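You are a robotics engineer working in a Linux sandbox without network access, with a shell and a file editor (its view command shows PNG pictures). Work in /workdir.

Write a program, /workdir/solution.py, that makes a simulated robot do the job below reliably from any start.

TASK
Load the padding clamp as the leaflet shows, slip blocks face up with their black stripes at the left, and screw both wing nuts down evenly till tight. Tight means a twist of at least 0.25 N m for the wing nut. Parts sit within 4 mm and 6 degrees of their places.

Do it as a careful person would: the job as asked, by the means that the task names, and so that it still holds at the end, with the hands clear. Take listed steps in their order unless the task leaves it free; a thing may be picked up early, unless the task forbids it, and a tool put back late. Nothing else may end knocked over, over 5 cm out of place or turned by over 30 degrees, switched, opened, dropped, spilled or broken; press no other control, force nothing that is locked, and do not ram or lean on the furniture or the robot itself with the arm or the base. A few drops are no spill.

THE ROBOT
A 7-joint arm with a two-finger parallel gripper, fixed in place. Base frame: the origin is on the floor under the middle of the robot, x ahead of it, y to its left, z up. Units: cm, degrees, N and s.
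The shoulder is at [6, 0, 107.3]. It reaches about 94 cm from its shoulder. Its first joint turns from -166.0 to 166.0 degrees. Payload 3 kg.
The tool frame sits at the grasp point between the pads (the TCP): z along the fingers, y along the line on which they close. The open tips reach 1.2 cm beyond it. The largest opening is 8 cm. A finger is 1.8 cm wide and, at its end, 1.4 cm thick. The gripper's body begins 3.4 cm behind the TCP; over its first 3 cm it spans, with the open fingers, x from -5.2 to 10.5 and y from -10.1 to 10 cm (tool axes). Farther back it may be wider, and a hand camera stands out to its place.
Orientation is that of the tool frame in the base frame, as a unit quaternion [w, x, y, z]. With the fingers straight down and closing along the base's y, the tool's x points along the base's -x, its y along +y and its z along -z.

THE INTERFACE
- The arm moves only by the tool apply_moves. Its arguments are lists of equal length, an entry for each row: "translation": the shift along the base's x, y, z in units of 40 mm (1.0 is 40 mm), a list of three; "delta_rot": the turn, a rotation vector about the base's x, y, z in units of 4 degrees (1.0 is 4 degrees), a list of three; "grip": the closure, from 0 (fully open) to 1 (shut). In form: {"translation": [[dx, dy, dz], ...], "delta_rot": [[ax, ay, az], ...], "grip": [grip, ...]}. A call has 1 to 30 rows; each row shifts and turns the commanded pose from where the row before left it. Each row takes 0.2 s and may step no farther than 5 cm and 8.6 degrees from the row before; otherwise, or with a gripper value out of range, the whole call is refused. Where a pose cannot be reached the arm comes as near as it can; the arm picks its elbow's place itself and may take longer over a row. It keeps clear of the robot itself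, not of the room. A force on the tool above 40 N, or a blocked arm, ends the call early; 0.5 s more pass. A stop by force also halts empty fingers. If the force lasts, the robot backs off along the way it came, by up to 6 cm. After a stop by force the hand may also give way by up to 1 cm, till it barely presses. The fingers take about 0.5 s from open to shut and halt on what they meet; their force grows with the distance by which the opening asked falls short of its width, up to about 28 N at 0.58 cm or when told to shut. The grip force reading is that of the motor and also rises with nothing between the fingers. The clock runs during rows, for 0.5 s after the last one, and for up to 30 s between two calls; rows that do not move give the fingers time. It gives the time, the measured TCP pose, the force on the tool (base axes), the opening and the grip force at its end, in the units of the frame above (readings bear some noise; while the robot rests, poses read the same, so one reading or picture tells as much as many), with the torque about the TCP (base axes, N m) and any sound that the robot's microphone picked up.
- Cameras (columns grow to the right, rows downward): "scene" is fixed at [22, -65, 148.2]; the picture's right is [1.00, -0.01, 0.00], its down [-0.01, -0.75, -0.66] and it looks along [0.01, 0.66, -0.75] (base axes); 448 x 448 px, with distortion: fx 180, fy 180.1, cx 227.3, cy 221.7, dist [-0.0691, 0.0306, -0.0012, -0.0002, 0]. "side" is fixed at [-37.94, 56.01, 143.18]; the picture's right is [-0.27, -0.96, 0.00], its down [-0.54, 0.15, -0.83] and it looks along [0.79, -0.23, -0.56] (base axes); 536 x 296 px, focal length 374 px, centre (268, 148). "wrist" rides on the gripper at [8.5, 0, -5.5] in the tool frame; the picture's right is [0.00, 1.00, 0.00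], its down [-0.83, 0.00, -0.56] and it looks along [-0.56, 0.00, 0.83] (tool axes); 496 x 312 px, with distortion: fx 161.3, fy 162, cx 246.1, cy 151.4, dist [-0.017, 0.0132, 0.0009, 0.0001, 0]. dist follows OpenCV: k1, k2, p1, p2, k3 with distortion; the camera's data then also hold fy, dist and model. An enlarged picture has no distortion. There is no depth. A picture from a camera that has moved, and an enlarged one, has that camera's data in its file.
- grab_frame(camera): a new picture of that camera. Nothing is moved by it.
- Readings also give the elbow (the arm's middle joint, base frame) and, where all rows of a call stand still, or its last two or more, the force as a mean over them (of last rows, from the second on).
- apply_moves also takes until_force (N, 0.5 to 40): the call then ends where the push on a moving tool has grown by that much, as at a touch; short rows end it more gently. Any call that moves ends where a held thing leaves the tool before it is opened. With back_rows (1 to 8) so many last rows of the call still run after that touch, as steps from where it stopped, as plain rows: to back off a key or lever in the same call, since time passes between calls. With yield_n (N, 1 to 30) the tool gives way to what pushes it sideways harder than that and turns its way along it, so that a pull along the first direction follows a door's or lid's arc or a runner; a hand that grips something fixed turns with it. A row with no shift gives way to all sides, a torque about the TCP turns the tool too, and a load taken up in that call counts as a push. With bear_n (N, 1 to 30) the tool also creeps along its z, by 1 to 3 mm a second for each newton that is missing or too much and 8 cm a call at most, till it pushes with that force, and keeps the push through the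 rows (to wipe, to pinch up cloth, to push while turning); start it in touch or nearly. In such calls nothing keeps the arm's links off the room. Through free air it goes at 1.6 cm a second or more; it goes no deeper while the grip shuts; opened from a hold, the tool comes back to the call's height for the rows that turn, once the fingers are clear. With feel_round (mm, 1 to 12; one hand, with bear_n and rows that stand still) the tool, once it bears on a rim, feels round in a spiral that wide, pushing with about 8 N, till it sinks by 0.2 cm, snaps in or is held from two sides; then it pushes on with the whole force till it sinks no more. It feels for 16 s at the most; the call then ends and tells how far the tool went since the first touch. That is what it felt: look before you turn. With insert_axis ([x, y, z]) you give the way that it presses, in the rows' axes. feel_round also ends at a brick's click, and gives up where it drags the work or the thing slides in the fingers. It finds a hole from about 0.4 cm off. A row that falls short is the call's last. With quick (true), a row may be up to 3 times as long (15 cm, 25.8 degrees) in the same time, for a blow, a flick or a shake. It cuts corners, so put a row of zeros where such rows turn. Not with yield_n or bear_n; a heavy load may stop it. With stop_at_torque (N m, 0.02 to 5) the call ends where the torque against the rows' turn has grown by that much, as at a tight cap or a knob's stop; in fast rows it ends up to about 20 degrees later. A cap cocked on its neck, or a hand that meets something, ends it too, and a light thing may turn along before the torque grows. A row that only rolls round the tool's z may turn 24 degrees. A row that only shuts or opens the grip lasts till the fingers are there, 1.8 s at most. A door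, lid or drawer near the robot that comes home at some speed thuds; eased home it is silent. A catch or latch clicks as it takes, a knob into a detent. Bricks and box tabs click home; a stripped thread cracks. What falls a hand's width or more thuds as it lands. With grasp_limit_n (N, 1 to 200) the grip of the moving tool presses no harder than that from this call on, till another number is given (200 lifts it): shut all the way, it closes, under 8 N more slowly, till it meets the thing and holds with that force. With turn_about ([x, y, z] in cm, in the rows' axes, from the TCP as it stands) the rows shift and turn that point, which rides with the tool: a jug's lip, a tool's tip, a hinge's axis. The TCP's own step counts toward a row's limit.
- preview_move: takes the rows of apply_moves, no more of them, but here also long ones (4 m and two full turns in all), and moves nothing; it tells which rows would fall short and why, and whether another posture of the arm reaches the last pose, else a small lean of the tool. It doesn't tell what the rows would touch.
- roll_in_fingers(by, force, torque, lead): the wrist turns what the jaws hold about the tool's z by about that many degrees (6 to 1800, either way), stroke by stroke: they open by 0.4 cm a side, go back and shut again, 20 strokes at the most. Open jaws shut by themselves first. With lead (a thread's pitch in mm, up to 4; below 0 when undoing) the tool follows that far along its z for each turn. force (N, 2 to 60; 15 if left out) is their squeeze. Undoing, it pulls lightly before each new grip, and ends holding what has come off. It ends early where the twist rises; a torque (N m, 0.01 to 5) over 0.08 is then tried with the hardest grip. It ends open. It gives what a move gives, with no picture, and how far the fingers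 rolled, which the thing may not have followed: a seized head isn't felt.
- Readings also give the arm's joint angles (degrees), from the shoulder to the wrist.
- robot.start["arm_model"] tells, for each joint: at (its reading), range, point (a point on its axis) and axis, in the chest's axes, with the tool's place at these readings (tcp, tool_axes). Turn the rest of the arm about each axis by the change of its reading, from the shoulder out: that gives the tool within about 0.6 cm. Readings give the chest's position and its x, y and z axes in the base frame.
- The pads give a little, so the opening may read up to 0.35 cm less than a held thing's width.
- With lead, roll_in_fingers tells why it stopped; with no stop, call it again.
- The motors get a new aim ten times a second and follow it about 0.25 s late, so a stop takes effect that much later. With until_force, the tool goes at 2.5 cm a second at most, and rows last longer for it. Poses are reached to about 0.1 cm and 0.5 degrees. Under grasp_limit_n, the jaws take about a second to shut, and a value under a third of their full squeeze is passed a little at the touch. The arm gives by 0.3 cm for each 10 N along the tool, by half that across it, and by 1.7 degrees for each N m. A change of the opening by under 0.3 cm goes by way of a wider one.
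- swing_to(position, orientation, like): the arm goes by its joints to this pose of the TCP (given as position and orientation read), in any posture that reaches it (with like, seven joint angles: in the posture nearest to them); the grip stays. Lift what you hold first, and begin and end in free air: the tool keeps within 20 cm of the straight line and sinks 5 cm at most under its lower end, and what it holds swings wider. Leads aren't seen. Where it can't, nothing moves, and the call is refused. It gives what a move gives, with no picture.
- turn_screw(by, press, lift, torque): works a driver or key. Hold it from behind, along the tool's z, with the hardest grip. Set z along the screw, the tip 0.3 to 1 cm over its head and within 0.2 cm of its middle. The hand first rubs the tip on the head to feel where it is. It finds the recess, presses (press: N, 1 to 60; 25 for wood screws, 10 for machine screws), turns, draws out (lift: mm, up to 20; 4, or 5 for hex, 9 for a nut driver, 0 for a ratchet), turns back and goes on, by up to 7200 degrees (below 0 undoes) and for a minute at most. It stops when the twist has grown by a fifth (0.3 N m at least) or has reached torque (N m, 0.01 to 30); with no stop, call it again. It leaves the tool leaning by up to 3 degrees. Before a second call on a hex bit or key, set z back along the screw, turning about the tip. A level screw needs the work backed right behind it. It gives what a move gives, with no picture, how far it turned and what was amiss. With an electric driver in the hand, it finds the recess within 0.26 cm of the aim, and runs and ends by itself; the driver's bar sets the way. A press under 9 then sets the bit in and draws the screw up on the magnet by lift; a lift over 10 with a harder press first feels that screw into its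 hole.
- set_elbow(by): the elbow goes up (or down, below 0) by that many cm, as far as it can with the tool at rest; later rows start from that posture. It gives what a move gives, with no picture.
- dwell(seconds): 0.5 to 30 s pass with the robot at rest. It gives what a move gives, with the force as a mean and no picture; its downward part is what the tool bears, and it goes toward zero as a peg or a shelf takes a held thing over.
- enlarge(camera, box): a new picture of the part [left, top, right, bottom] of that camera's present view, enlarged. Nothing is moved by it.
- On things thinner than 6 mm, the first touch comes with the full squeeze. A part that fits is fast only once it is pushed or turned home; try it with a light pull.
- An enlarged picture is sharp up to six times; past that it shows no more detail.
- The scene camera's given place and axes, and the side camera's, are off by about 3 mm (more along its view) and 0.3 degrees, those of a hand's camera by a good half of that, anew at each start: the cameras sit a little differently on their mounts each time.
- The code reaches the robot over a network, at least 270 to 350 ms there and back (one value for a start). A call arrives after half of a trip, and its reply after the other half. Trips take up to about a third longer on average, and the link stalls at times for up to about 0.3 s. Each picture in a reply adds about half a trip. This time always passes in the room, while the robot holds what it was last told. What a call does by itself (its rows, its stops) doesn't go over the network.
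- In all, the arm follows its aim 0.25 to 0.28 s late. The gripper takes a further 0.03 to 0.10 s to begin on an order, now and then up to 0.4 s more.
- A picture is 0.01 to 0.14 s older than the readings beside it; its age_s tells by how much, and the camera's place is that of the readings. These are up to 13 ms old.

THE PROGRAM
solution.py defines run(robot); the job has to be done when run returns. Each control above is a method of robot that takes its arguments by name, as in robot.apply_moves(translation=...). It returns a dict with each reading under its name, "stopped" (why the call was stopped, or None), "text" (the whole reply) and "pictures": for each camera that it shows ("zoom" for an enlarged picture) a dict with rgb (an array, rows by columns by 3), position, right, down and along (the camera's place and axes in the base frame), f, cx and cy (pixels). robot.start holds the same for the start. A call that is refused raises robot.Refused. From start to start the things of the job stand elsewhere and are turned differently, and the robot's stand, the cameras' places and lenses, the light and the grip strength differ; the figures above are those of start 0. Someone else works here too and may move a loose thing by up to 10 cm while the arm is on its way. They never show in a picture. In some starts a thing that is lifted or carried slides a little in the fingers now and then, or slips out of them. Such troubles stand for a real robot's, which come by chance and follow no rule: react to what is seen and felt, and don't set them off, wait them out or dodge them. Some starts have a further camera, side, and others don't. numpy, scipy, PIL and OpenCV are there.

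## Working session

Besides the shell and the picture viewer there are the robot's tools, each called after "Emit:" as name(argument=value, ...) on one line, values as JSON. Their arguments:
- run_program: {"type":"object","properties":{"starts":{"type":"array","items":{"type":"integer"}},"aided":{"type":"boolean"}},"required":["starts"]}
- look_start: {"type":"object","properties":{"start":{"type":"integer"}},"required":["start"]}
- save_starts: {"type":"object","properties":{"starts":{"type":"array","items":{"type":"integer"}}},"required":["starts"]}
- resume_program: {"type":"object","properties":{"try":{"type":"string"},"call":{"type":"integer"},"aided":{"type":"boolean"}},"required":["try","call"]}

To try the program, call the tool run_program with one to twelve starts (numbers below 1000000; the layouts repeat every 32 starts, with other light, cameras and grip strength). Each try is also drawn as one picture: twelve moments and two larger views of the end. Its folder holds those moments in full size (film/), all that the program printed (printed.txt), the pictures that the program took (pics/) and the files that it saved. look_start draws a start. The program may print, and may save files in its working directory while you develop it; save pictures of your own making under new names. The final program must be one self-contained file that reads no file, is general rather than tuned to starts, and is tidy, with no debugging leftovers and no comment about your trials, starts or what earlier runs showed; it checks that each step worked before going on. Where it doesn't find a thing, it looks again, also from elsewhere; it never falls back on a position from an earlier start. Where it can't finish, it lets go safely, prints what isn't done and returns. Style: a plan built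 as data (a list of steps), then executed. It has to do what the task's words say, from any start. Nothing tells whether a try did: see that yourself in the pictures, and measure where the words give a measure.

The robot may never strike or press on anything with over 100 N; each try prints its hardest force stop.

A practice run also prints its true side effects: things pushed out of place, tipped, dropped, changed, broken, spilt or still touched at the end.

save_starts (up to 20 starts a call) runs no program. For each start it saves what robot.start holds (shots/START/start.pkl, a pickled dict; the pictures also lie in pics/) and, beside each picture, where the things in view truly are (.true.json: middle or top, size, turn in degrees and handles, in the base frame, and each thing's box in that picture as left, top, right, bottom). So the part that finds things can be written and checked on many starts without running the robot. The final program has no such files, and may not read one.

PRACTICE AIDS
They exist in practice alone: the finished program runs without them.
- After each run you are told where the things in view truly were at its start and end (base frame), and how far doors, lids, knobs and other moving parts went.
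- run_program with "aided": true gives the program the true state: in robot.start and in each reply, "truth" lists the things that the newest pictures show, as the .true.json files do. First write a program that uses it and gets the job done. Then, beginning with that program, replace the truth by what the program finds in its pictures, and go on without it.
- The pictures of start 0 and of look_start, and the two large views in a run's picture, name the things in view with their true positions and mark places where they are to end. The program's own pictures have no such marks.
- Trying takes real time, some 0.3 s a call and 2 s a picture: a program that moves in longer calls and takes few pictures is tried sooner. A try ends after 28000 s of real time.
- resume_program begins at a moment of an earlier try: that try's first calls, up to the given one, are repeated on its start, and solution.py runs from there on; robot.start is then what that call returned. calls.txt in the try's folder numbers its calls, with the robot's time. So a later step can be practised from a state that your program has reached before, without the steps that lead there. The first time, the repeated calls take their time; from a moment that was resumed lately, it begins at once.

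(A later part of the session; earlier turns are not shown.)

View /workdir/dev/m1.png

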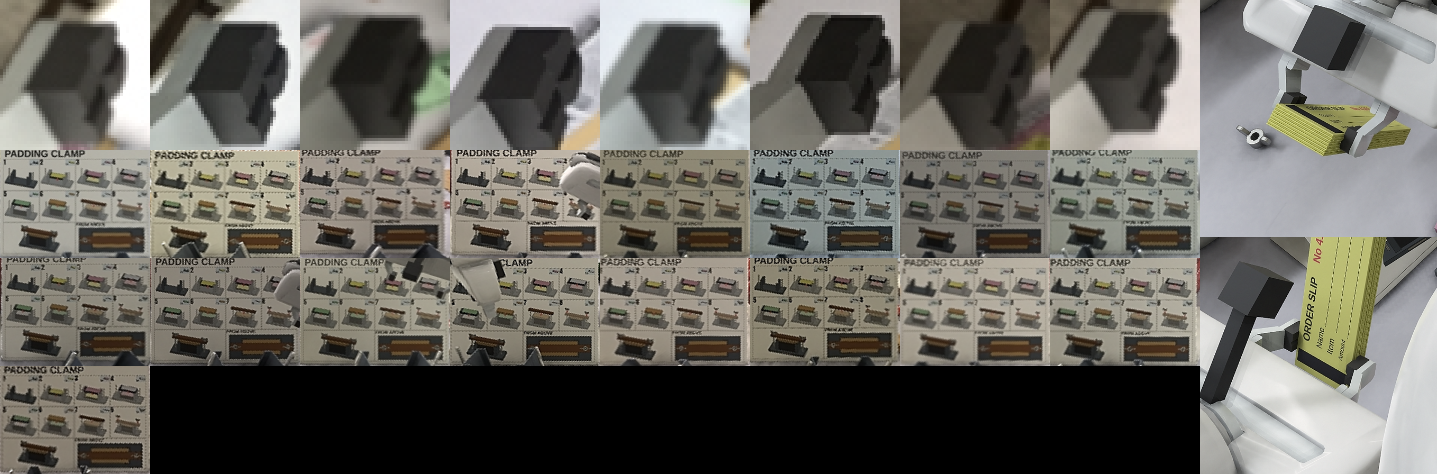

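```bash
cd /workdir; ls; ls dev runs shots | head -100; cat dev/common.py dev/lib0.py dev/lib1.py; cat dev/tab.txt
```

```text
__pycache__
dev
pics
runs
shots
solution.py
start0
dev:
chk.py
common.py
hand.py
lib0.py
lib1.py
m1.png
m2.png
m3.png
meas.py
mont.py
pp.sh
sheet.py
sheet_a.png
sheet_b.png
sheet_c.png
tab.py
tab.txt
tri.py

runs:
002_start1
004_start0
005_start1
006_start1
007_start1
008_start0
009_start0
010_start0
011_start0
012_start0
013_start0
014_start0
015_start0
016_start0
017_start1

shots:
0
1
10
11
12
13
14
15
16
17
18
19
2
20
21
22
23
24
25
26
27
28
29
3
30
31
4
5
6
7
8
9
import json,pickle,glob,numpy as np
def truth(s):
    T={}
    for f in sorted(glob.glob(f'/workdir/shots/{s}/pics/*.true.json')):
        for t in json.load(open(f))['things']:
            T[(t['name'],tuple(t['centre']))]=t
    return list(T.values())
def start(s): return pickle.load(open(f'/workdir/shots/{s}/start.pkl','rb'))
import numpy as np, pickle
from scipy.spatial.transform import Rotation as Rot
def q2R(q): return Rot.from_quat([q[1],q[2],q[3],q[0]]).as_matrix()
def down(yaw,pitch=0):
    return Rot.from_euler('z',yaw,degrees=True).as_matrix()@Rot.from_euler('y',pitch,degrees=True).as_matrix()@np.diag([-1.,1,-1])
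class Arm:
    def __init__(s,robot):
        s.r=robot; s.last=robot.start; s.p=np.array(robot.start['position'],float); s.R=q2R(robot.start['orientation']); s.g=0; s.n=0
    def go(s,p=None,R=None,g=None,step=3.5,**kw):
        p=s.p if p is None else np.array(p,float); R=s.R if R is None else R; g=s.g if g is None else g
        rv=Rot.from_matrix(R@s.R.T).as_rotvec(degrees=True); d=p-s.p
        n=int(max(1,np.ceil(np.linalg.norm(d)/step),np.ceil(np.linalg.norm(rv)/8)))
        k=n
        while k>0:
            m=min(k,30);k-=m
            s.last=s.r.apply_moves(translation=[list(d/n/4)]*m,delta_rot=[list(rv/n/4)]*m,grip=[g]*m,**kw)
        s.p=p;s.R=R;s.g=g
        l=s.last
        print('go',np.round(p,2),'->',l['position'],l['stopped'],l['wrist_force'],l['ft_torque'],l['gripper_width'],l['finger_force'],l['joint angles'],l['time_s'])
        return l
    def save(s,name,rep):
        with open(name+'.pkl','wb') as f: pickle.dump(rep,f)
def proj(c,P):
    d=np.asarray(P,float)-np.array(c['position']); x=d@np.array(c['right']); y=d@np.array(c['down']); z=d@np.array(c['along']); x=x/z;y=y/z
    if c.get('dist') is not None:
        k1,k2,p1,p2,k3=c['dist']; r2=x*x+y*y; s=1+k1*r2+k2*r2**2+k3*r2**3
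        x,y=x*s+2*p1*x*y+p2*(r2+2*x*x),y*s+p1*(r2+2*y*y)+2*p2*x*y
    return np.stack([c['cx']+c['f']*x,c['cy']+c.get('fy',c['f'])*y],-1)
def zoom_at(robot,cam,c,P,rad):
    P=np.array(P,float); uv=proj(c,P); z=(P-np.array(c['position']))@np.array(c['along']); r=c['f']*rad/z
    h,w=c['rgb'].shape[:2]
    return robot.enlarge(camera=cam,box=[max(0,uv[0]-r*w/h),max(0,uv[1]-r),min(w,uv[0]+r*w/h),min(h,uv[1]+r)])
import numpy as np, pickle
from scipy.spatial.transform import Rotation as Rot
Z=np.array([0,0,1.])
def q2R(q): return Rot.from_quat([q[1],q[2],q[3],q[0]]).as_matrix()
def down(yaw,pitch=0):
    return Rot.from_euler('z',yaw,degrees=True).as_matrix()@Rot.from_euler('y',pitch,degrees=True).as_matrix()@np.diag([-1.,1,-1])
def ax(a): a=np.radians(a);return np.array([np.cos(a),np.sin(a),0])
def wrap(a,c=0): return (a-c+180)%360-180+c
def proj(c,P):
    d=np.asarray(P,float)-np.array(c['position']); x=d@np.array(c['right']); y=d@np.array(c['down']); z=d@np.array(c['along']); x=x/z;y=y/z
    return np.stack([c['cx']+c['f']*x,c['cy']+c.get('fy',c['f'])*y],-1)
def zoom_at(robot,cam,c,P,rad):
    P=np.array(P,float); uv=proj(c,P); z=(P-np.array(c['position']))@np.array(c['along']); r=c['f']*rad/z
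    h,w=c['rgb'].shape[:2]
    return robot.enlarge(camera=cam,box=[max(0,uv[0]-r*w/h),max(0,uv[1]-r),min(w,uv[0]+r*w/h),min(h,uv[1]+r)])
class Arm:
    def __init__(s,robot):
        s.r=robot; s.l=robot.start if 'position' in robot.start else robot.dwell(seconds=.5); s.g=0 if s.l['finger_force']<3 else 1; s.q=False
        s.yaw=0; s.sync(s.l); s.yaw=wrap(s.yaw,s.l['joint angles'][0]-s.l['joint angles'][6])
    def sync(s,l):
        s.l=l; s.p=np.array(l['position']); s.R=q2R(l['orientation']); y=s.R[:,1]; s.yaw=wrap(np.degrees(np.arctan2(y[1],y[0]))-90,s.yaw); s.pitch=np.degrees(np.arcsin(s.R[2,0]))
    def show(s,tag=''):
        l=s.l; print(tag[-8:] if 0 else tag.split()[0],l['position'],'y%.1f p%.1f r%.1f'%(s.yaw,s.pitch,np.degrees(s.R[2,1])),(l['stopped'] or '')[:60],'F',l['wrist_force'],'T',l['ft_torque'],'w',l['gripper_width'],l['finger_force'],'j7',l['joint angles'][6],l['time_s'],{k:v for k,v in l.items() if not k.startswith('stopped') and k not in ('stopped','text','time_s','position','orientation','wrist_force','ft_torque','gripper_width','finger_force','joint angles','elbow',"joints allow a turn about the tool's z of",'chest position','chest axes','truth','pictures')} or '')
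    def go(s,p=None,yaw=None,pitch=None,g=None,step=3.5,rstep=8,still=0,**kw):
        pure=yaw is None and pitch is None
        p=s.p if p is None else np.array(p,float); yaw=s.yaw if yaw is None else yaw; pitch=s.pitch if pitch is None else pitch; g=s.g if g is None else g
        n=int(max(1,np.ceil(np.linalg.norm(p-s.p)/step),np.ceil(np.hypot(yaw-s.yaw,pitch-s.pitch)/rstep)))
        Rs=[s.R]+[down(s.yaw+(yaw-s.yaw)*i/n,s.pitch+(pitch-s.pitch)*i/n) for i in range(1,n+1)]
        tr=[list((p-s.p)/n/4)]*n+[[0,0,0]]*still; ro=[list(Rot.from_matrix(b@a.T).as_rotvec(degrees=True)/4) for a,b in zip(Rs,Rs[1:])]+[[0,0,0]]*still
        y0=s.yaw
        if pure: ro=[[0,0,0]]*len(ro)
        for k in range(0,len(tr),30):
            l=s.r.apply_moves(translation=tr[k:k+30],delta_rot=ro[k:k+30],grip=[g]*len(tr[k:k+30]),**kw)
            if l['stopped']: break
        s.g=g; s.yaw=yaw if not l['stopped'] else (yaw+y0)/2; s.sync(l); s.show('go %s ->'%np.round(p,2)); return l
    def grip(s,w,**kw):
        s.g=1-w/8; s.sync(s.r.apply_moves(translation=[[0,0,0]]*3,delta_rot=[[0,0,0]]*3,grip=[s.g]*3,**kw)); s.show('grip')
--- 0 tcp [39.9, 9.67, 111.33] [0.0, 0.0, 1.0, 0.0] chest [-0.01, 0.0, 107.29] ['scene', 'wrist', 'side'] scene [ 22.  -65.  148.2] 180.0 (448, 448, 3) wrist f 161.3 (312, 496, 3)
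  clamp [47.5, 37.6, 81.9] -45.0 [24.0, 9.0, 11.8] [76.0, 87.8]
    yellow slip bl [31.4, 52.1, 76.8] [-21.6  -1.1] -5.0 [14.0, 5.4, 1.6] 0 r=58
    pink slip bloc [21.8, 50.1, 76.8] [-27.   -9.3] -2.0 [14.0, 5.4, 1.6] 0 r=53
    white slip blo [63.9, 9.0, 76.8] [31.8 -8.6] 177.0 [14.0, 5.4, 1.6] 0 r=59
    green slip blo [66.6, 19.8, 76.8] [26.1  0.9] 11.0 [14.0, 5.4, 1.6] 0 r=64
    plywood pressi [77.2, 23.0, 76.8] [31.3 10.7] -7.0 [14.0, 5.4, 1.6] 0 r=75
    brown clamp ba [37.4, 33.1, 76.7] [ -4.  -10.3] 5.0 [23.2, 2.8, 1.4] 0 r=46
    wing nut       [35.6, 62.6, 77.0] [-26.1   9.3] 144.0 [4.2, 1.8, 2.1] 0 r=69
    wing nut       [24.3, 70.2, 77.0] [-39.5   6.6] -147.0 [4.2, 1.8, 2.1] 0 r=73
--- 1 tcp [44.03, 18.63, 103.83] [0.0, 0.0, 1.0, 0.0] chest [-0.01, -0.01, 107.29] ['scene', 'wrist', 'side'] scene [  5.   50.  132.2] 230.3 (448, 448, 3) wrist f 161.3 (312, 496, 3)
  clamp [47.5, 44.7, 81.9] -45.0 [24.0, 9.0, 11.8] [76.0, 87.8]
    yellow slip bl [28.4, 60.6, 76.8] [-24.7  -2.3] 10.0 [14.0, 5.4, 1.6] 0 r=65
    pink slip bloc [24.4, 50.7, 76.8] [-20.6 -12.1] 12.0 [14.0, 5.4, 1.6] 0 r=54
    white slip blo [63.2, 14.3, 76.8] [ 32.6 -10.4] -20.0 [14.0, 5.4, 1.6] 0 r=59
    green slip blo [65.6, 25.4, 76.8] [26.4 -0.8] -177.0 [14.0, 5.4, 1.6] 0 r=65
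    plywood pressi [80.3, 30.5, 76.8] [33.2 13.2] 28.0 [14.0, 5.4, 1.6] 0 r=80
    brown clamp ba [43.4, 30.9, 76.7] [  6.9 -12.7] -170.0 [23.2, 2.8, 1.4] 0 r=49
    wing nut       [32.4, 68.1, 77.0] [-27.2   5.9] 91.0 [4.2, 1.8, 2.1] 0 r=73
    wing nut       [32.0, 75.9, 77.0] [-33.   11.1] 105.0 [4.2, 1.8, 2.1] 0 r=80
    leaflet        [59.4, 56.6, 89.3] [ 0.  16.8] 0.0 [42.0, 19.3, 26.5] 0 r=78
--- 2 tcp [30.38, 37.86, 101.09] [0.0, 0.0, 1.0, 0.0] chest [0.01, -0.01, 107.3] ['scene', 'wrist', 'side'] scene [ 40.  -50.  132.2] 235.8 (448, 448, 3) wrist f 161.3 (312, 496, 3)
  clamp [51.1, 34.1, 81.9] -45.0 [24.0, 9.0, 11.8] [76.0, 87.8]
    yellow slip bl [33.7, 46.9, 76.8] [-21.4  -3.3] 23.0 [14.0, 5.4, 1.6] 0 r=54
    pink slip bloc [21.4, 43.3, 76.8] [-27.5 -14.5] -180.0 [14.0, 5.4, 1.6] 0 r=46
    white slip blo [62.8, 7.5, 76.8] [ 27.1 -10.5] 167.0 [14.0, 5.4, 1.6] 0 r=57
    green slip blo [68.0, 17.1, 76.8] [24.  -0.1] -14.0 [14.0, 5.4, 1.6] 0 r=64
    plywood pressi [77.6, 20.7, 76.8] [28.2  9.3] 4.0 [14.0, 5.4, 1.6] 0 r=75
    brown clamp ba [46.2, 25.0, 76.7] [ 3.  -9.9] -8.0 [23.2, 2.8, 1.4] 0 r=47
    wing nut       [26.1, 61.3, 77.0] [-36.9   1.6] 69.0 [4.2, 1.8, 2.1] 0 r=65
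    wing nut       [25.6, 69.2, 77.0] [-42.9   6.8] 132.0 [4.2, 1.8, 2.1] 0 r=72
    leaflet        [60.4, 47.7, 89.3] [-3.  16.2] 0.0 [42.0, 19.3, 26.5] 0 r=72
--- 3 tcp [39.31, 28.43, 102.36] [0.0, 0.0, 1.0, 0.0] chest [-0.01, 0.0, 107.3] ['scene', 'wrist', 'side'] scene [  5.   50.  148.2] 190.7 (448, 448, 3) wrist f 161.3 (312, 496, 3)
  clamp [33.4, 44.7, 81.9] -45.0 [24.0, 9.0, 11.8] [76.0, 87.8]
    yellow slip bl [18.2, 59.2, 76.8] [-21.   -0.5] -1.0 [14.0, 5.4, 1.6] 0 r=60
    pink slip bloc [6.3, 56.1, 76.8] [-27.2 -11.1] -34.0 [14.0, 5.4, 1.6] 0 r=56
    white slip blo [41.8, 19.0, 76.8] [ 24.1 -12.2] 167.0 [14.0, 5.4, 1.6] 0 r=41
    green slip blo [47.1, 27.8, 76.8] [21.6 -2.3] 179.0 [14.0, 5.4, 1.6] 0 r=50
    plywood pressi [65.9, 27.2, 76.8] [35.4 10.6] -120.0 [14.0, 5.4, 1.6] 0 r=66
    brown clamp ba [22.6, 39.4, 76.7] [ -3.9 -11.4] 9.0 [23.2, 2.8, 1.4] 0 r=43
    wing nut       [26.4, 73.0, 77.0] [-25.   15.1] 104.0 [4.2, 1.8, 2.1] 0 r=76
    wing nut       [21.0, 76.0, 77.0] [-30.9  13.4] 96.0 [4.2, 1.8, 2.1] 0 r=77
    leaflet        [45.3, 56.6, 89.3] [ 0.  16.8] 0.0 [42.0, 19.3, 26.5] 0 r=69
    paste brush    [73.5, 39.6, 76.8] [32.  24.7] -172.0 [22.0, 5.1, 1.7] 0 r=78
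--- 4 tcp [38.56, 29.43, 111.24] [0.0, 0.0, 1.0, 0.0] chest [-0.01, -0.01, 107.31] ['scene', 'wrist', 'side'] scene [ 40.   65.  148.2] 210.8 (448, 448, 3) wrist f 161.3 (312, 496, 3)
  clamp [47.5, 30.5, 81.9] -45.0 [24.0, 9.0, 11.8] [76.0, 87.8]
    yellow slip bl [29.9, 48.6, 76.8] [-25.2   0.4] 7.0 [14.0, 5.4, 1.6] 0 r=54
    pink slip bloc [23.8, 38.8, 76.8] [-22.6 -10.9] -31.0 [14.0, 5.4, 1.6] 0 r=43
    white slip blo [58.3, 3.7, 76.8] [ 26.6 -11.3] 3.0 [14.0, 5.4, 1.6] 0 r=52
    green slip blo [66.4, 10.3, 76.8] [27.6 -0.9] 20.0 [14.0, 5.4, 1.6] 0 r=61
    plywood pressi [79.4, 14.4, 76.8] [33.9 11.2] 173.0 [14.0, 5.4, 1.6] 0 r=75
    brown clamp ba [40.5, 23.4, 76.7] [  0.1 -10. ] -9.0 [23.2, 2.8, 1.4] 0 r=42
    wing nut       [36.8, 59.5, 77.0] [-28.1  12.9] -155.0 [4.2, 1.8, 2.1] 0 r=67
    wing nut       [16.3, 55.1, 77.0] [-39.5  -4.7] -33.0 [4.2, 1.8, 2.1] 0 r=56
    leaflet        [59.4, 42.5, 89.3] [-0.1 16.9] 0.0 [42.0, 19.3, 26.5] 0 r=68
    red wrapped bo [70.3, 56.7, 98.1] [-2.4 34.6] -180.0 [21.0, 15.0, 3.4] 0 r=86
--- 5 tcp [36.58, 31.85, 110.37] [0.0, 0.0, 1.0, 0.0] chest [0.01, -0.02, 107.31] ['scene', 'wrist', 'side'] scene [ 40.  -50.  148.2] 183.3 (448, 448, 3) wrist f 161.3 (312, 496, 3)
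  clamp [51.1, 41.2, 81.9] -45.0 [24.0, 9.0, 11.8] [76.0, 87.8]
    yellow slip bl [35.4, 56.9, 76.8] [-22.2  -0. ] -2.0 [14.0, 5.4, 1.6] 0 r=64
    pink slip bloc [24.4, 55.0, 76.8] [-28.6  -9.1] 163.0 [14.0, 5.4, 1.6] 0 r=58
    white slip blo [63.1, 17.0, 76.8] [25.6 -8.6] -7.0 [14.0, 5.4, 1.6] 0 r=60
    green slip blo [70.9, 21.3, 76.8] [28.1 -0.1] -5.0 [14.0, 5.4, 1.6] 0 r=68
    plywood pressi [81.5, 24.5, 76.8] [33.3  9.7] -175.0 [14.0, 5.4, 1.6] 0 r=79
    brown clamp ba [47.0, 31.7, 76.7] [ 3.8 -9.6] -4.0 [23.2, 2.8, 1.4] 0 r=52
    wing nut       [37.0, 66.2, 77.0] [-27.6   7.7] 11.0 [4.2, 1.8, 2.1] 0 r=73
    wing nut       [32.4, 76.2, 77.0] [-38.   11.5] 120.0 [4.2, 1.8, 2.1] 0 r=81
    leaflet        [63.0, 53.1, 89.3] [ 0.  16.8] 0.0 [42.0, 19.3, 26.5] 0 r=78
--- 6 tcp [49.6, -5.69, 109.85] [0.0, 0.0, 1.0, 0.0] chest [-0.0, -0.02, 107.3] ['scene', 'wrist', 'side'] scene [ 22.  -65.  148.2] 224.5 (448, 448, 3) wrist f 161.3 (312, 496, 3)
no clamp
--- 7 tcp [40.23, 12.24, 101.88] [0.0, 0.0, 1.0, 0.0] chest [-0.01, 0.01, 107.31] ['scene', 'wrist', 'side'] scene [  5.   50.  132.2] 218.7 (448, 448, 3) wrist f 161.3 (312, 496, 3)
  clamp [44.0, 41.2, 81.9] -45.0 [24.0, 9.0, 11.8] [76.0, 87.8]
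    yellow slip bl [30.4, 57.3, 76.8] [-21.    1.8] -2.0 [14.0, 5.4, 1.6] 0 r=62
    pink slip bloc [22.2, 53.8, 76.8] [-24.3  -6.5] 1.0 [14.0, 5.4, 1.6] 0 r=56
    white slip blo [53.8, 16.4, 76.8] [ 24.5 -10.6] 6.0 [14.0, 5.4, 1.6] 0 r=51
    green slip blo [67.8, 21.1, 76.8] [31.   2.6] 33.0 [14.0, 5.4, 1.6] 0 r=65
    plywood pressi [78.7, 26.6, 76.8] [34.9 14.2] 10.0 [14.0, 5.4, 1.6] 0 r=77
    brown clamp ba [28.7, 38.4, 76.7] [ -8.8 -12.8] 2.0 [23.2, 2.8, 1.4] 0 r=45
    wing nut       [36.2, 72.3, 77.0] [-27.5  16.5] -45.0 [4.2, 1.8, 2.1] 0 r=78
    wing nut       [24.6, 71.0, 77.0] [-34.8   7.4] -5.0 [4.2, 1.8, 2.1] 0 r=73
--- 8 tcp [51.58, -3.54, 107.93] [0.0, 0.0, 1.0, 0.0] chest [-0.0, 0.0, 107.31] ['scene', 'wrist', 'side'] scene [  5.   65.  148.2] 190.4 (448, 448, 3) wrist f 161.3 (312, 496, 3)
no clamp
--- 9 tcp [11.32, 46.83, 102.44] [0.0, 0.0, 1.0, 0.0] chest [-0.02, 0.02, 107.29] ['scene', 'wrist', 'side'] scene [ 40.   65.  148.2] 213.1 (448, 448, 3) wrist f 161.3 (312, 496, 3)
  clamp [33.4, 37.6, 81.9] -45.0 [24.0, 9.0, 11.8] [76.0, 87.8]
    yellow slip bl [18.0, 55.4, 76.8] [-23.5   1.7] 4.0 [14.0, 5.4, 1.6] 0 r=57
    pink slip bloc [8.6, 50.8, 76.8] [-26.9  -8.2] -157.0 [14.0, 5.4, 1.6] 0 r=51
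    white slip blo [42.8, 14.5, 76.8] [23.  -9.7] -3.0 [14.0, 5.4, 1.6] 0 r=40
    green slip blo [50.1, 21.3, 76.8] [23.3  0.3] -5.0 [14.0, 5.4, 1.6] 0 r=49
    plywood pressi [66.0, 19.5, 76.8] [35.9 10.3] -95.0 [14.0, 5.4, 1.6] 0 r=63
    brown clamp ba [27.4, 30.0, 76.7] [ 1.1 -9.6] 2.0 [23.2, 2.8, 1.4] 0 r=37
    wing nut       [25.1, 69.5, 77.0] [-28.4  16.7] 144.0 [4.2, 1.8, 2.1] 0 r=72
    wing nut       [5.1, 63.1, 77.0] [-38.  -2.] -96.0 [4.2, 1.8, 2.1] 0 r=63
    leaflet        [45.3, 49.5, 89.3] [ 0.  16.8] 0.0 [42.0, 19.3, 26.5] 0 r=63
--- 10 tcp [48.08, 7.26, 101.34] [0.0, 0.0, 1.0, 0.0] chest [0.0, 0.0, 107.32] ['scene', 'wrist', 'side'] scene [ 22.  -50.  132.2] 181.7 (448, 448, 3) wrist f 161.3 (312, 496, 3)
  clamp [47.5, 37.6, 81.9] -45.0 [24.0, 9.0, 11.8] [76.0, 87.8]
    yellow slip bl [28.5, 55.4, 76.8] [-26.   -0.8] 7.0 [14.0, 5.4, 1.6] 0 r=60
    pink slip bloc [24.1, 46.1, 76.8] [-22.6 -10.5] 15.0 [14.0, 5.4, 1.6] 0 r=50
    white slip blo [59.5, 13.8, 76.8] [25.3 -8.3] 7.0 [14.0, 5.4, 1.6] 0 r=55
    green slip blo [64.7, 22.0, 76.8] [23.2  1.1] 3.0 [14.0, 5.4, 1.6] 0 r=63
    plywood pressi [83.5, 24.4, 76.8] [34.8 16.1] -180.0 [14.0, 5.4, 1.6] 0 r=81
    brown clamp ba [42.9, 29.7, 76.7] [ 2.3 -8.8] -4.0 [23.2, 2.8, 1.4] 0 r=47
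    wing nut       [29.3, 66.7, 77.0] [-33.4   7.7] -8.0 [4.2, 1.8, 2.1] 0 r=71
    wing nut       [18.1, 64.8, 77.0] [-40.   -1.6] 80.0 [4.2, 1.8, 2.1] 0 r=66
--- 11 tcp [47.81, -8.31, 101.82] [0.0, 0.0, 1.0, 0.0] chest [-0.01, -0.01, 107.3] ['scene', 'wrist', 'side'] scene [ 22.03  64.93 132.1 ] 172.3 (448, 448, 3) wrist f 161.3 (312, 496, 3)
< truncated lines 259-267 >
...n slip blo [63.0, 23.2, 76.8] [26.2  0.7] 0.0 [14.0, 5.4, 1.6] 0 r=62
    plywood pressi [78.3, 28.2, 76.8] [33.4 15.1] 7.0 [14.0, 5.4, 1.6] 0 r=78
    brown clamp ba [36.1, 32.5, 76.7] [  0.6 -11.7] 1.0 [23.2, 2.8, 1.4] 0 r=44
    wing nut       [32.9, 71.6, 77.0] [-29.3  13.6] -82.0 [4.2, 1.8, 2.1] 0 r=76
    wing nut       [12.6, 69.7, 77.0] [-42.4  -2.1] -166.0 [4.2, 1.8, 2.1] 0 r=70
    leaflet        [55.9, 53.1, 89.3] [ 0.  16.8] 0.0 [42.0, 19.3, 26.5] 0 r=73
--- 14 tcp [30.4, 37.81, 110.59] [0.0, 0.0, 1.0, 0.0] chest [-0.0, 0.0, 107.31] ['scene', 'wrist', 'side'] scene [ 40.   65.  148.2] 201.6 (448, 448, 3) wrist f 161.3 (312, 496, 3)
  clamp [47.5, 30.5, 81.9] -45.0 [24.0, 9.0, 11.8] [76.0, 87.8]
    yellow slip bl [31.6, 45.8, 76.8] [-22.1  -0.4] -18.0 [14.0, 5.4, 1.6] 0 r=52
    pink slip bloc [18.9, 44.7, 76.8] [-30.3 -10.2] 5.0 [14.0, 5.4, 1.6] 0 r=47
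    white slip blo [59.5, 3.8, 76.8] [ 27.4 -10.4] -3.0 [14.0, 5.4, 1.6] 0 r=54
    green slip blo [66.1, 8.5, 76.8] [28.7 -2.4] 4.0 [14.0, 5.4, 1.6] 0 r=61
    plywood pressi [77.8, 16.4, 76.8] [31.4 11.5] 113.0 [14.0, 5.4, 1.6] 0 r=74
    brown clamp ba [43.2, 19.8, 76.7] [  4.5 -10.6] 17.0 [23.2, 2.8, 1.4] 0 r=42
    wing nut       [35.0, 60.1, 77.0] [-29.8  12.1] 139.0 [4.2, 1.8, 2.1] 0 r=67
    wing nut       [27.7, 62.3, 77.0] [-36.5   8.5] -159.0 [4.2, 1.8, 2.1] 0 r=66
    leaflet        [58.7, 42.6, 89.3] [-0.6 16.5] 1.0 [42.0, 19.3, 26.5] 0 r=68
--- 15 tcp [38.54, 29.46, 104.6] [0.0, 0.0, 1.0, 0.0] chest [-0.01, -0.0, 107.29] ['scene', 'wrist', 'side'] scene [ 22.  -50.  148.2] 182.4 (448, 448, 3) wrist f 161.3 (312, 496, 3)
  clamp [36.9, 41.2, 81.9] -45.0 [24.0, 9.0, 11.8] [76.0, 87.8]
    yellow slip bl [11.1, 69.1, 76.8] [-38.    1.5] 28.0 [14.0, 5.4, 1.6] 0 r=69
    pink slip bloc [10.0, 51.8, 76.8] [-26.5 -11.5] -4.0 [14.0, 5.4, 1.6] 0 r=52
    white slip blo [48.8, 16.0, 76.8] [26.2 -9.4] -166.0 [14.0, 5.4, 1.6] 0 r=46
    green slip blo [53.4, 24.4, 76.8] [23.5 -0.2] 2.0 [14.0, 5.4, 1.6] 0 r=53
    plywood pressi [67.8, 23.8, 76.8] [34.2  9.5] -5.0 [14.0, 5.4, 1.6] 0 r=66
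    brown clamp ba [31.7, 32.5, 76.7] [ 2.5 -9.8] -2.0 [23.2, 2.8, 1.4] 0 r=41
    wing nut       [26.7, 75.0, 77.0] [-31.1  16.7] -72.0 [4.2, 1.8, 2.1] 0 r=78
    wing nut       [24.7, 65.9, 77.0] [-26.1   8.8] 103.0 [4.2, 1.8, 2.1] 0 r=69
    leaflet        [48.8, 53.1, 89.3] [ 0.  16.8] 0.0 [42.0, 19.3, 26.5] 0 r=68
    red wrapped bo [59.7, 67.3, 98.1] [-2.3 34.6] -180.0 [21.0, 15.0, 3.4] 0 r=86
    red wrapped bo [59.8, 67.5, 94.7] [-2.4 34.8] -180.0 [21.0, 15.0, 3.4] 0 r=86
--- 16 tcp [36.49, 31.97, 106.09] [0.0, 0.0, 1.0, 0.0] chest [0.01, -0.01, 107.3] ['scene', 'wrist', 'side'] scene [ 40.   50.  132.2] 172.9 (448, 448, 3) wrist f 161.3 (312, 496, 3)
  clamp [44.0, 41.2, 81.9] -45.0 [24.0, 9.0, 11.8] [76.0, 87.8]
    yellow slip bl [26.1, 59.4, 76.8] [-25.5   0.2] -3.0 [14.0, 5.4, 1.6] 0 r=63
    pink slip bloc [18.8, 53.5, 76.8] [-26.5  -9.1] -180.0 [14.0, 5.4, 1.6] 0 r=55
    white slip blo [59.4, 10.5, 76.8] [ 32.6 -10.8] -148.0 [14.0, 5.4, 1.6] 0 r=54
    green slip blo [60.5, 26.6, 76.8] [22.   1.3] -1.0 [14.0, 5.4, 1.6] 0 r=61
    plywood pressi [77.7, 26.7, 76.8] [34.1 13.6] 4.0 [14.0, 5.4, 1.6] 0 r=77
    brown clamp ba [42.6, 27.1, 76.7] [  9. -11.] -14.0 [23.2, 2.8, 1.4] 0 r=46
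    wing nut       [36.0, 71.8, 77.0] [-27.3  16. ] -40.0 [4.2, 1.8, 2.1] 0 r=78
    wing nut       [25.9, 72.9, 77.0] [-35.2   9.6] -10.0 [4.2, 1.8, 2.1] 0 r=76
    leaflet        [55.4, 52.9, 89.3] [-0.2 16.3] 0.0 [42.0, 19.3, 26.5] 0 r=72
--- 17 tcp [42.12, 31.14, 105.35] [0.0, 0.0, 1.0, 0.0] chest [-0.01, -0.0, 107.31] ['scene', 'wrist', 'side'] scene [  5.   65.  132.2] 194.2 (448, 448, 3) wrist f 161.3 (312, 496, 3)
  clamp [65.2, 8.0, 81.9] -90.0 [24.0, 9.0, 11.8] [76.0, 87.8]
    yellow slip bl [64.7, 29.8, 76.8] [-21.8  -0.5] 14.0 [14.0, 5.4, 1.6] 0 r=66
    pink slip bloc [55.2, 30.6, 76.8] [-22.6 -10. ] 9.0 [14.0, 5.4, 1.6] 0 r=58
    white slip blo [55.6, -19.5, 76.8] [27.5 -9.6] 163.0 [14.0, 5.4, 1.6] 0 r=53
    green slip blo [65.4, -14.8, 76.8] [22.8  0.2] -2.0 [14.0, 5.4, 1.6] 0 r=61
    plywood pressi [76.7, -28.9, 76.8] [36.9 11.5] 101.0 [14.0, 5.4, 1.6] 0 r=76
    brown clamp ba [56.3, 4.7, 76.7] [ 3.3 -8.9] -6.0 [23.2, 2.8, 1.4] 0 r=51
    wing nut       [76.4, 34.6, 77.0] [-26.6  11.2] -61.0 [4.2, 1.8, 2.1] 0 r=78
    wing nut       [84.8, 37.2, 77.0] [-29.2  19.6] 106.0 [4.2, 1.8, 2.1] 0 r=87
--- 18 tcp [41.47, 11.25, 106.94] [0.0, 0.0, 1.0, 0.0] chest [-0.0, 0.02, 107.3] ['scene', 'wrist', 'side'] scene [ 40.   65.  148.2] 188.8 (448, 448, 3) wrist f 161.3 (312, 496, 3)
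  clamp [36.9, 41.2, 81.9] -45.0 [24.0, 9.0, 11.8] [76.0, 87.8]
    yellow slip bl [16.1, 61.0, 76.8] [-28.7  -0.7] -166.0 [14.0, 5.4, 1.6] 0 r=62
    pink slip bloc [15.6, 47.2, 76.8] [-19.3 -10.8] -1.0 [14.0, 5.4, 1.6] 0 r=48
    white slip blo [51.1, 14.5, 76.8] [28.9 -8.8] 3.0 [14.0, 5.4, 1.6] 0 r=47
    green slip blo [53.8, 25.7, 76.8] [22.9  1. ] -13.0 [14.0, 5.4, 1.6] 0 r=54
    plywood pressi [70.8, 19.4, 76.8] [39.4  8.6] -96.0 [14.0, 5.4, 1.6] 0 r=68
    brown clamp ba [34.1, 27.8, 76.7] [  7.5 -11.5] 10.0 [23.2, 2.8, 1.4] 0 r=40
    wing nut       [26.9, 69.2, 77.0] [-26.9  12.7] 90.0 [4.2, 1.8, 2.1] 0 r=72
    wing nut       [15.7, 75.5, 77.0] [-39.2   9.3] 167.0 [4.2, 1.8, 2.1] 0 r=76
--- 19 tcp [11.06, 36.23, 111.05] [0.0, 0.0, 1.0, 0.0] chest [-0.01, 0.02, 107.3] ['scene', 'wrist', 'side'] scene [ 22.  -50.  148.2] 211.4 (448, 448, 3) wrist f 161.3 (312, 496, 3)
no clamp
--- 20 tcp [40.37, 38.74, 110.56] [0.0, 0.0, 1.0, 0.0] chest [-0.0, -0.02, 107.3] ['scene', 'wrist', 'side'] scene [ 22.  -50.  132.1] 200.7 (448, 448, 3) wrist f 161.3 (312, 496, 3)
  clamp [47.5, 37.6, 81.9] -45.0 [24.0, 9.0, 11.8] [76.0, 87.8]
    yellow slip bl [30.9, 54.8, 76.8] [-23.9   0.4] -22.0 [14.0, 5.4, 1.6] 0 r=60
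    pink slip bloc [23.5, 46.7, 76.8] [-23.4 -10.5] -7.0 [14.0, 5.4, 1.6] 0 r=50
    white slip blo [57.0, 14.8, 76.8] [22.8 -9.4] 9.0 [14.0, 5.4, 1.6] 0 r=53
    green slip blo [63.8, 21.4, 76.8] [23.   0.1] 4.0 [14.0, 5.4, 1.6] 0 r=62
    plywood pressi [75.7, 22.2, 76.8] [30.8  9.1] -4.0 [14.0, 5.4, 1.6] 0 r=73
    brown clamp ba [38.7, 30.4, 76.7] [ -1.1 -11.3] 10.0 [23.2, 2.8, 1.4] 0 r=45
    wing nut       [16.8, 60.8, 77.0] [-38.1  -5.3] -174.0 [4.2, 1.8, 2.1] 0 r=62
    wing nut       [22.4, 67.8, 77.0] [-39.1   3.6] -105.0 [4.2, 1.8, 2.1] 0 r=70
    leaflet        [59.4, 49.5, 89.3] [ 0.  16.8] 0.0 [42.0, 19.3, 26.5] 0 r=73
    red wrapped bo [70.3, 63.8, 98.1] [-2.4 34.6] -180.0 [21.0, 15.0, 3.4] 0 r=91
    red wrapped bo [70.4, 63.9, 94.7] [-2.4 34.8] -180.0 [21.0, 15.0, 3.4] 0 r=91
--- 21 tcp [39.32, 26.69, 105.28] [0.0, 0.0, 1.0, 0.0] chest [0.02, -0.0, 107.29] ['scene', 'wrist', 'side'] scene [ 22.   65.  132.2] 172.7 (448, 448, 3) wrist f 161.3 (312, 496, 3)
  clamp [40.4, 37.6, 81.9] -45.0 [24.0, 9.0, 11.8] [76.0, 87.8]
    yellow slip bl [15.1, 63.9, 76.8] [-36.5   0.7] -175.0 [14.0, 5.4, 1.6] 0 r=65
    pink slip bloc [13.0, 49.7, 76.8] [-27.9 -10.8] -2.0 [14.0, 5.4, 1.6] 0 r=50
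    white slip blo [48.5, 13.1, 76.8] [ 23.1 -11.6] -3.0 [14.0, 5.4, 1.6] 0 r=44
    green slip blo [57.5, 21.4, 76.8] [23.5  0.6] -12.0 [14.0, 5.4, 1.6] 0 r=56
    plywood pressi [62.0, 8.1, 76.8] [36.1 -5.6] -83.0 [14.0, 5.4, 1.6] 0 r=57
    brown clamp ba [33.4, 31.5, 76.7] [-0.6 -9.3] 5.0 [23.2, 2.8, 1.4] 0 r=42
    wing nut       [28.8, 53.1, 77.0] [-19.2   2.8] -1.0 [4.2, 1.8, 2.1] 0 r=58
    wing nut       [27.2, 60.5, 77.0] [-25.5   6.9] 76.0 [4.2, 1.8, 2.1] 0 r=64
    leaflet        [52.4, 49.5, 89.3] [ 0.1 16.9] 0.0 [42.0, 19.3, 26.5] 0 r=68
    red wrapped bo [63.3, 63.8, 98.1] [-2.3 34.7] -180.0 [21.0, 15.0, 3.4] 0 r=86
--- 22 tcp [40.04, 9.15, 109.79] [0.0, 0.0, 1.0, 0.0] chest [-0.01, -0.01, 107.3] ['scene', 'wrist', 'side'] scene [  5.   50.  132.2] 173.2 (448, 448, 3) wrist f 161.3 (312, 496, 3)
no clamp
--- 23 tcp [29.4, 39.62, 103.95] [0.0, 0.0, 1.0, 0.0] chest [0.0, 0.02, 107.29] ['scene', 'wrist', 'side'] scene [ 40.  -65.  148.2] 215.3 (448, 448, 3) wrist f 161.3 (312, 496, 3)
  clamp [40.4, 44.7, 81.9] -45.0 [24.0, 9.0, 11.8] [76.0, 87.8]
    yellow slip bl [23.0, 59.8, 76.8] [-23.   -1.6] 3.0 [14.0, 5.4, 1.6] 0 r=62
    pink slip bloc [12.8, 58.1, 76.8] [-29. -10.] 175.0 [14.0, 5.4, 1.6] 0 r=58
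    white slip blo [49.1, 22.6, 76.8] [21.8 -9.5] -166.0 [14.0, 5.4, 1.6] 0 r=49
    green slip blo [58.7, 27.9, 76.8] [24.8  1.1] -6.0 [14.0, 5.4, 1.6] 0 r=60
    plywood pressi [72.2, 30.8, 76.8] [32.3 12.7] 171.0 [14.0, 5.4, 1.6] 0 r=73
    brown clamp ba [28.2, 44.7, 76.7] [-8.6 -8.6] 178.0 [23.2, 2.8, 1.4] 0 r=50
    wing nut       [23.2, 74.1, 77.0] [-33.    8.6] 112.0 [4.2, 1.8, 2.1] 0 r=76
    wing nut       [13.7, 77.4, 77.0] [-42.    4.2] 9.0 [4.2, 1.8, 2.1] 0 r=78
    leaflet        [49.2, 59.0, 89.3] [-3.9 16.3] 1.0 [42.0, 19.3, 26.5] 0 r=73
--- 24 tcp [40.16, 25.37, 110.9] [0.0, 0.0, 1.0, 0.0] chest [-0.01, -0.0, 107.3] ['scene', 'wrist', 'side'] scene [  5.   50.  148.2] 222.2 (448, 448, 3) wrist f 161.3 (312, 496, 3)
  clamp [51.1, 41.2, 81.9] -45.0 [24.0, 9.0, 11.8] [76.0, 87.8]
    yellow slip bl [33.4, 57.4, 76.8] [-24.   -1.1] -7.0 [14.0, 5.4, 1.6] 0 r=64
    pink slip bloc [26.4, 49.8, 76.8] [-23.5 -11.4] 5.0 [14.0, 5.4, 1.6] 0 r=54
    white slip blo [58.6, 17.6, 76.8] [ 22.  -11.4] 155.0 [14.0, 5.4, 1.6] 0 r=55
    green slip blo [66.4, 26.0, 76.8] [21.6  0.1] -5.0 [14.0, 5.4, 1.6] 0 r=66
    plywood pressi [81.4, 27.8, 76.8] [30.9 12. ] 176.0 [14.0, 5.4, 1.6] 0 r=80
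    brown clamp ba [43.2, 32.3, 76.7] [  0.7 -11.9] 0.0 [23.2, 2.8, 1.4] 0 r=49
    wing nut       [46.2, 72.3, 77.0] [-25.5  18.5] 112.0 [4.2, 1.8, 2.1] 0 r=83
    wing nut       [32.2, 71.3, 77.0] [-34.6   7.9] -3.0 [4.2, 1.8, 2.1] 0 r=76
    leaflet        [63.0, 53.1, 89.3] [ 0.  16.8] 0.0 [42.0, 19.3, 26.5] 0 r=78
--- 25 tcp [6.59, 48.63, 107.08] [0.0, 0.0, 1.0, 0.0] chest [-0.01, 0.0, 107.3] ['scene', 'wrist', 'side'] scene [ 40.   50.  148.2] 240.4 (448, 448, 3) wrist f 161.3 (312, 496, 3)
  clamp [36.9, 48.2, 81.9] -45.0 [24.0, 9.0, 11.8] [76.0, 87.8]
    yellow slip bl [17.5, 68.0, 76.8] [-27.7   0.3] 2.0 [14.0, 5.4, 1.6] 0 r=69
    pink slip bloc [10.2, 63.3, 76.8] [-29.6  -8.2] -5.0 [14.0, 5.4, 1.6] 0 r=63
    white slip blo [44.7, 26.1, 76.8] [ 21.1 -10.1] 1.0 [14.0, 5.4, 1.6] 0 r=47
    green slip blo [54.2, 28.0, 76.8] [26.5 -2.1] 9.0 [14.0, 5.4, 1.6] 0 r=56
    plywood pressi [65.5, 34.0, 76.8] [30.3 10.2] -8.0 [14.0, 5.4, 1.6] 0 r=69
    brown clamp ba [31.0, 41.8, 76.7] [ 0.4 -8.7] 0.0 [23.2, 2.8, 1.4] 0 r=49
    wing nut       [21.8, 76.5, 77.0] [-30.7   9.3] -89.0 [4.2, 1.8, 2.1] 0 r=78
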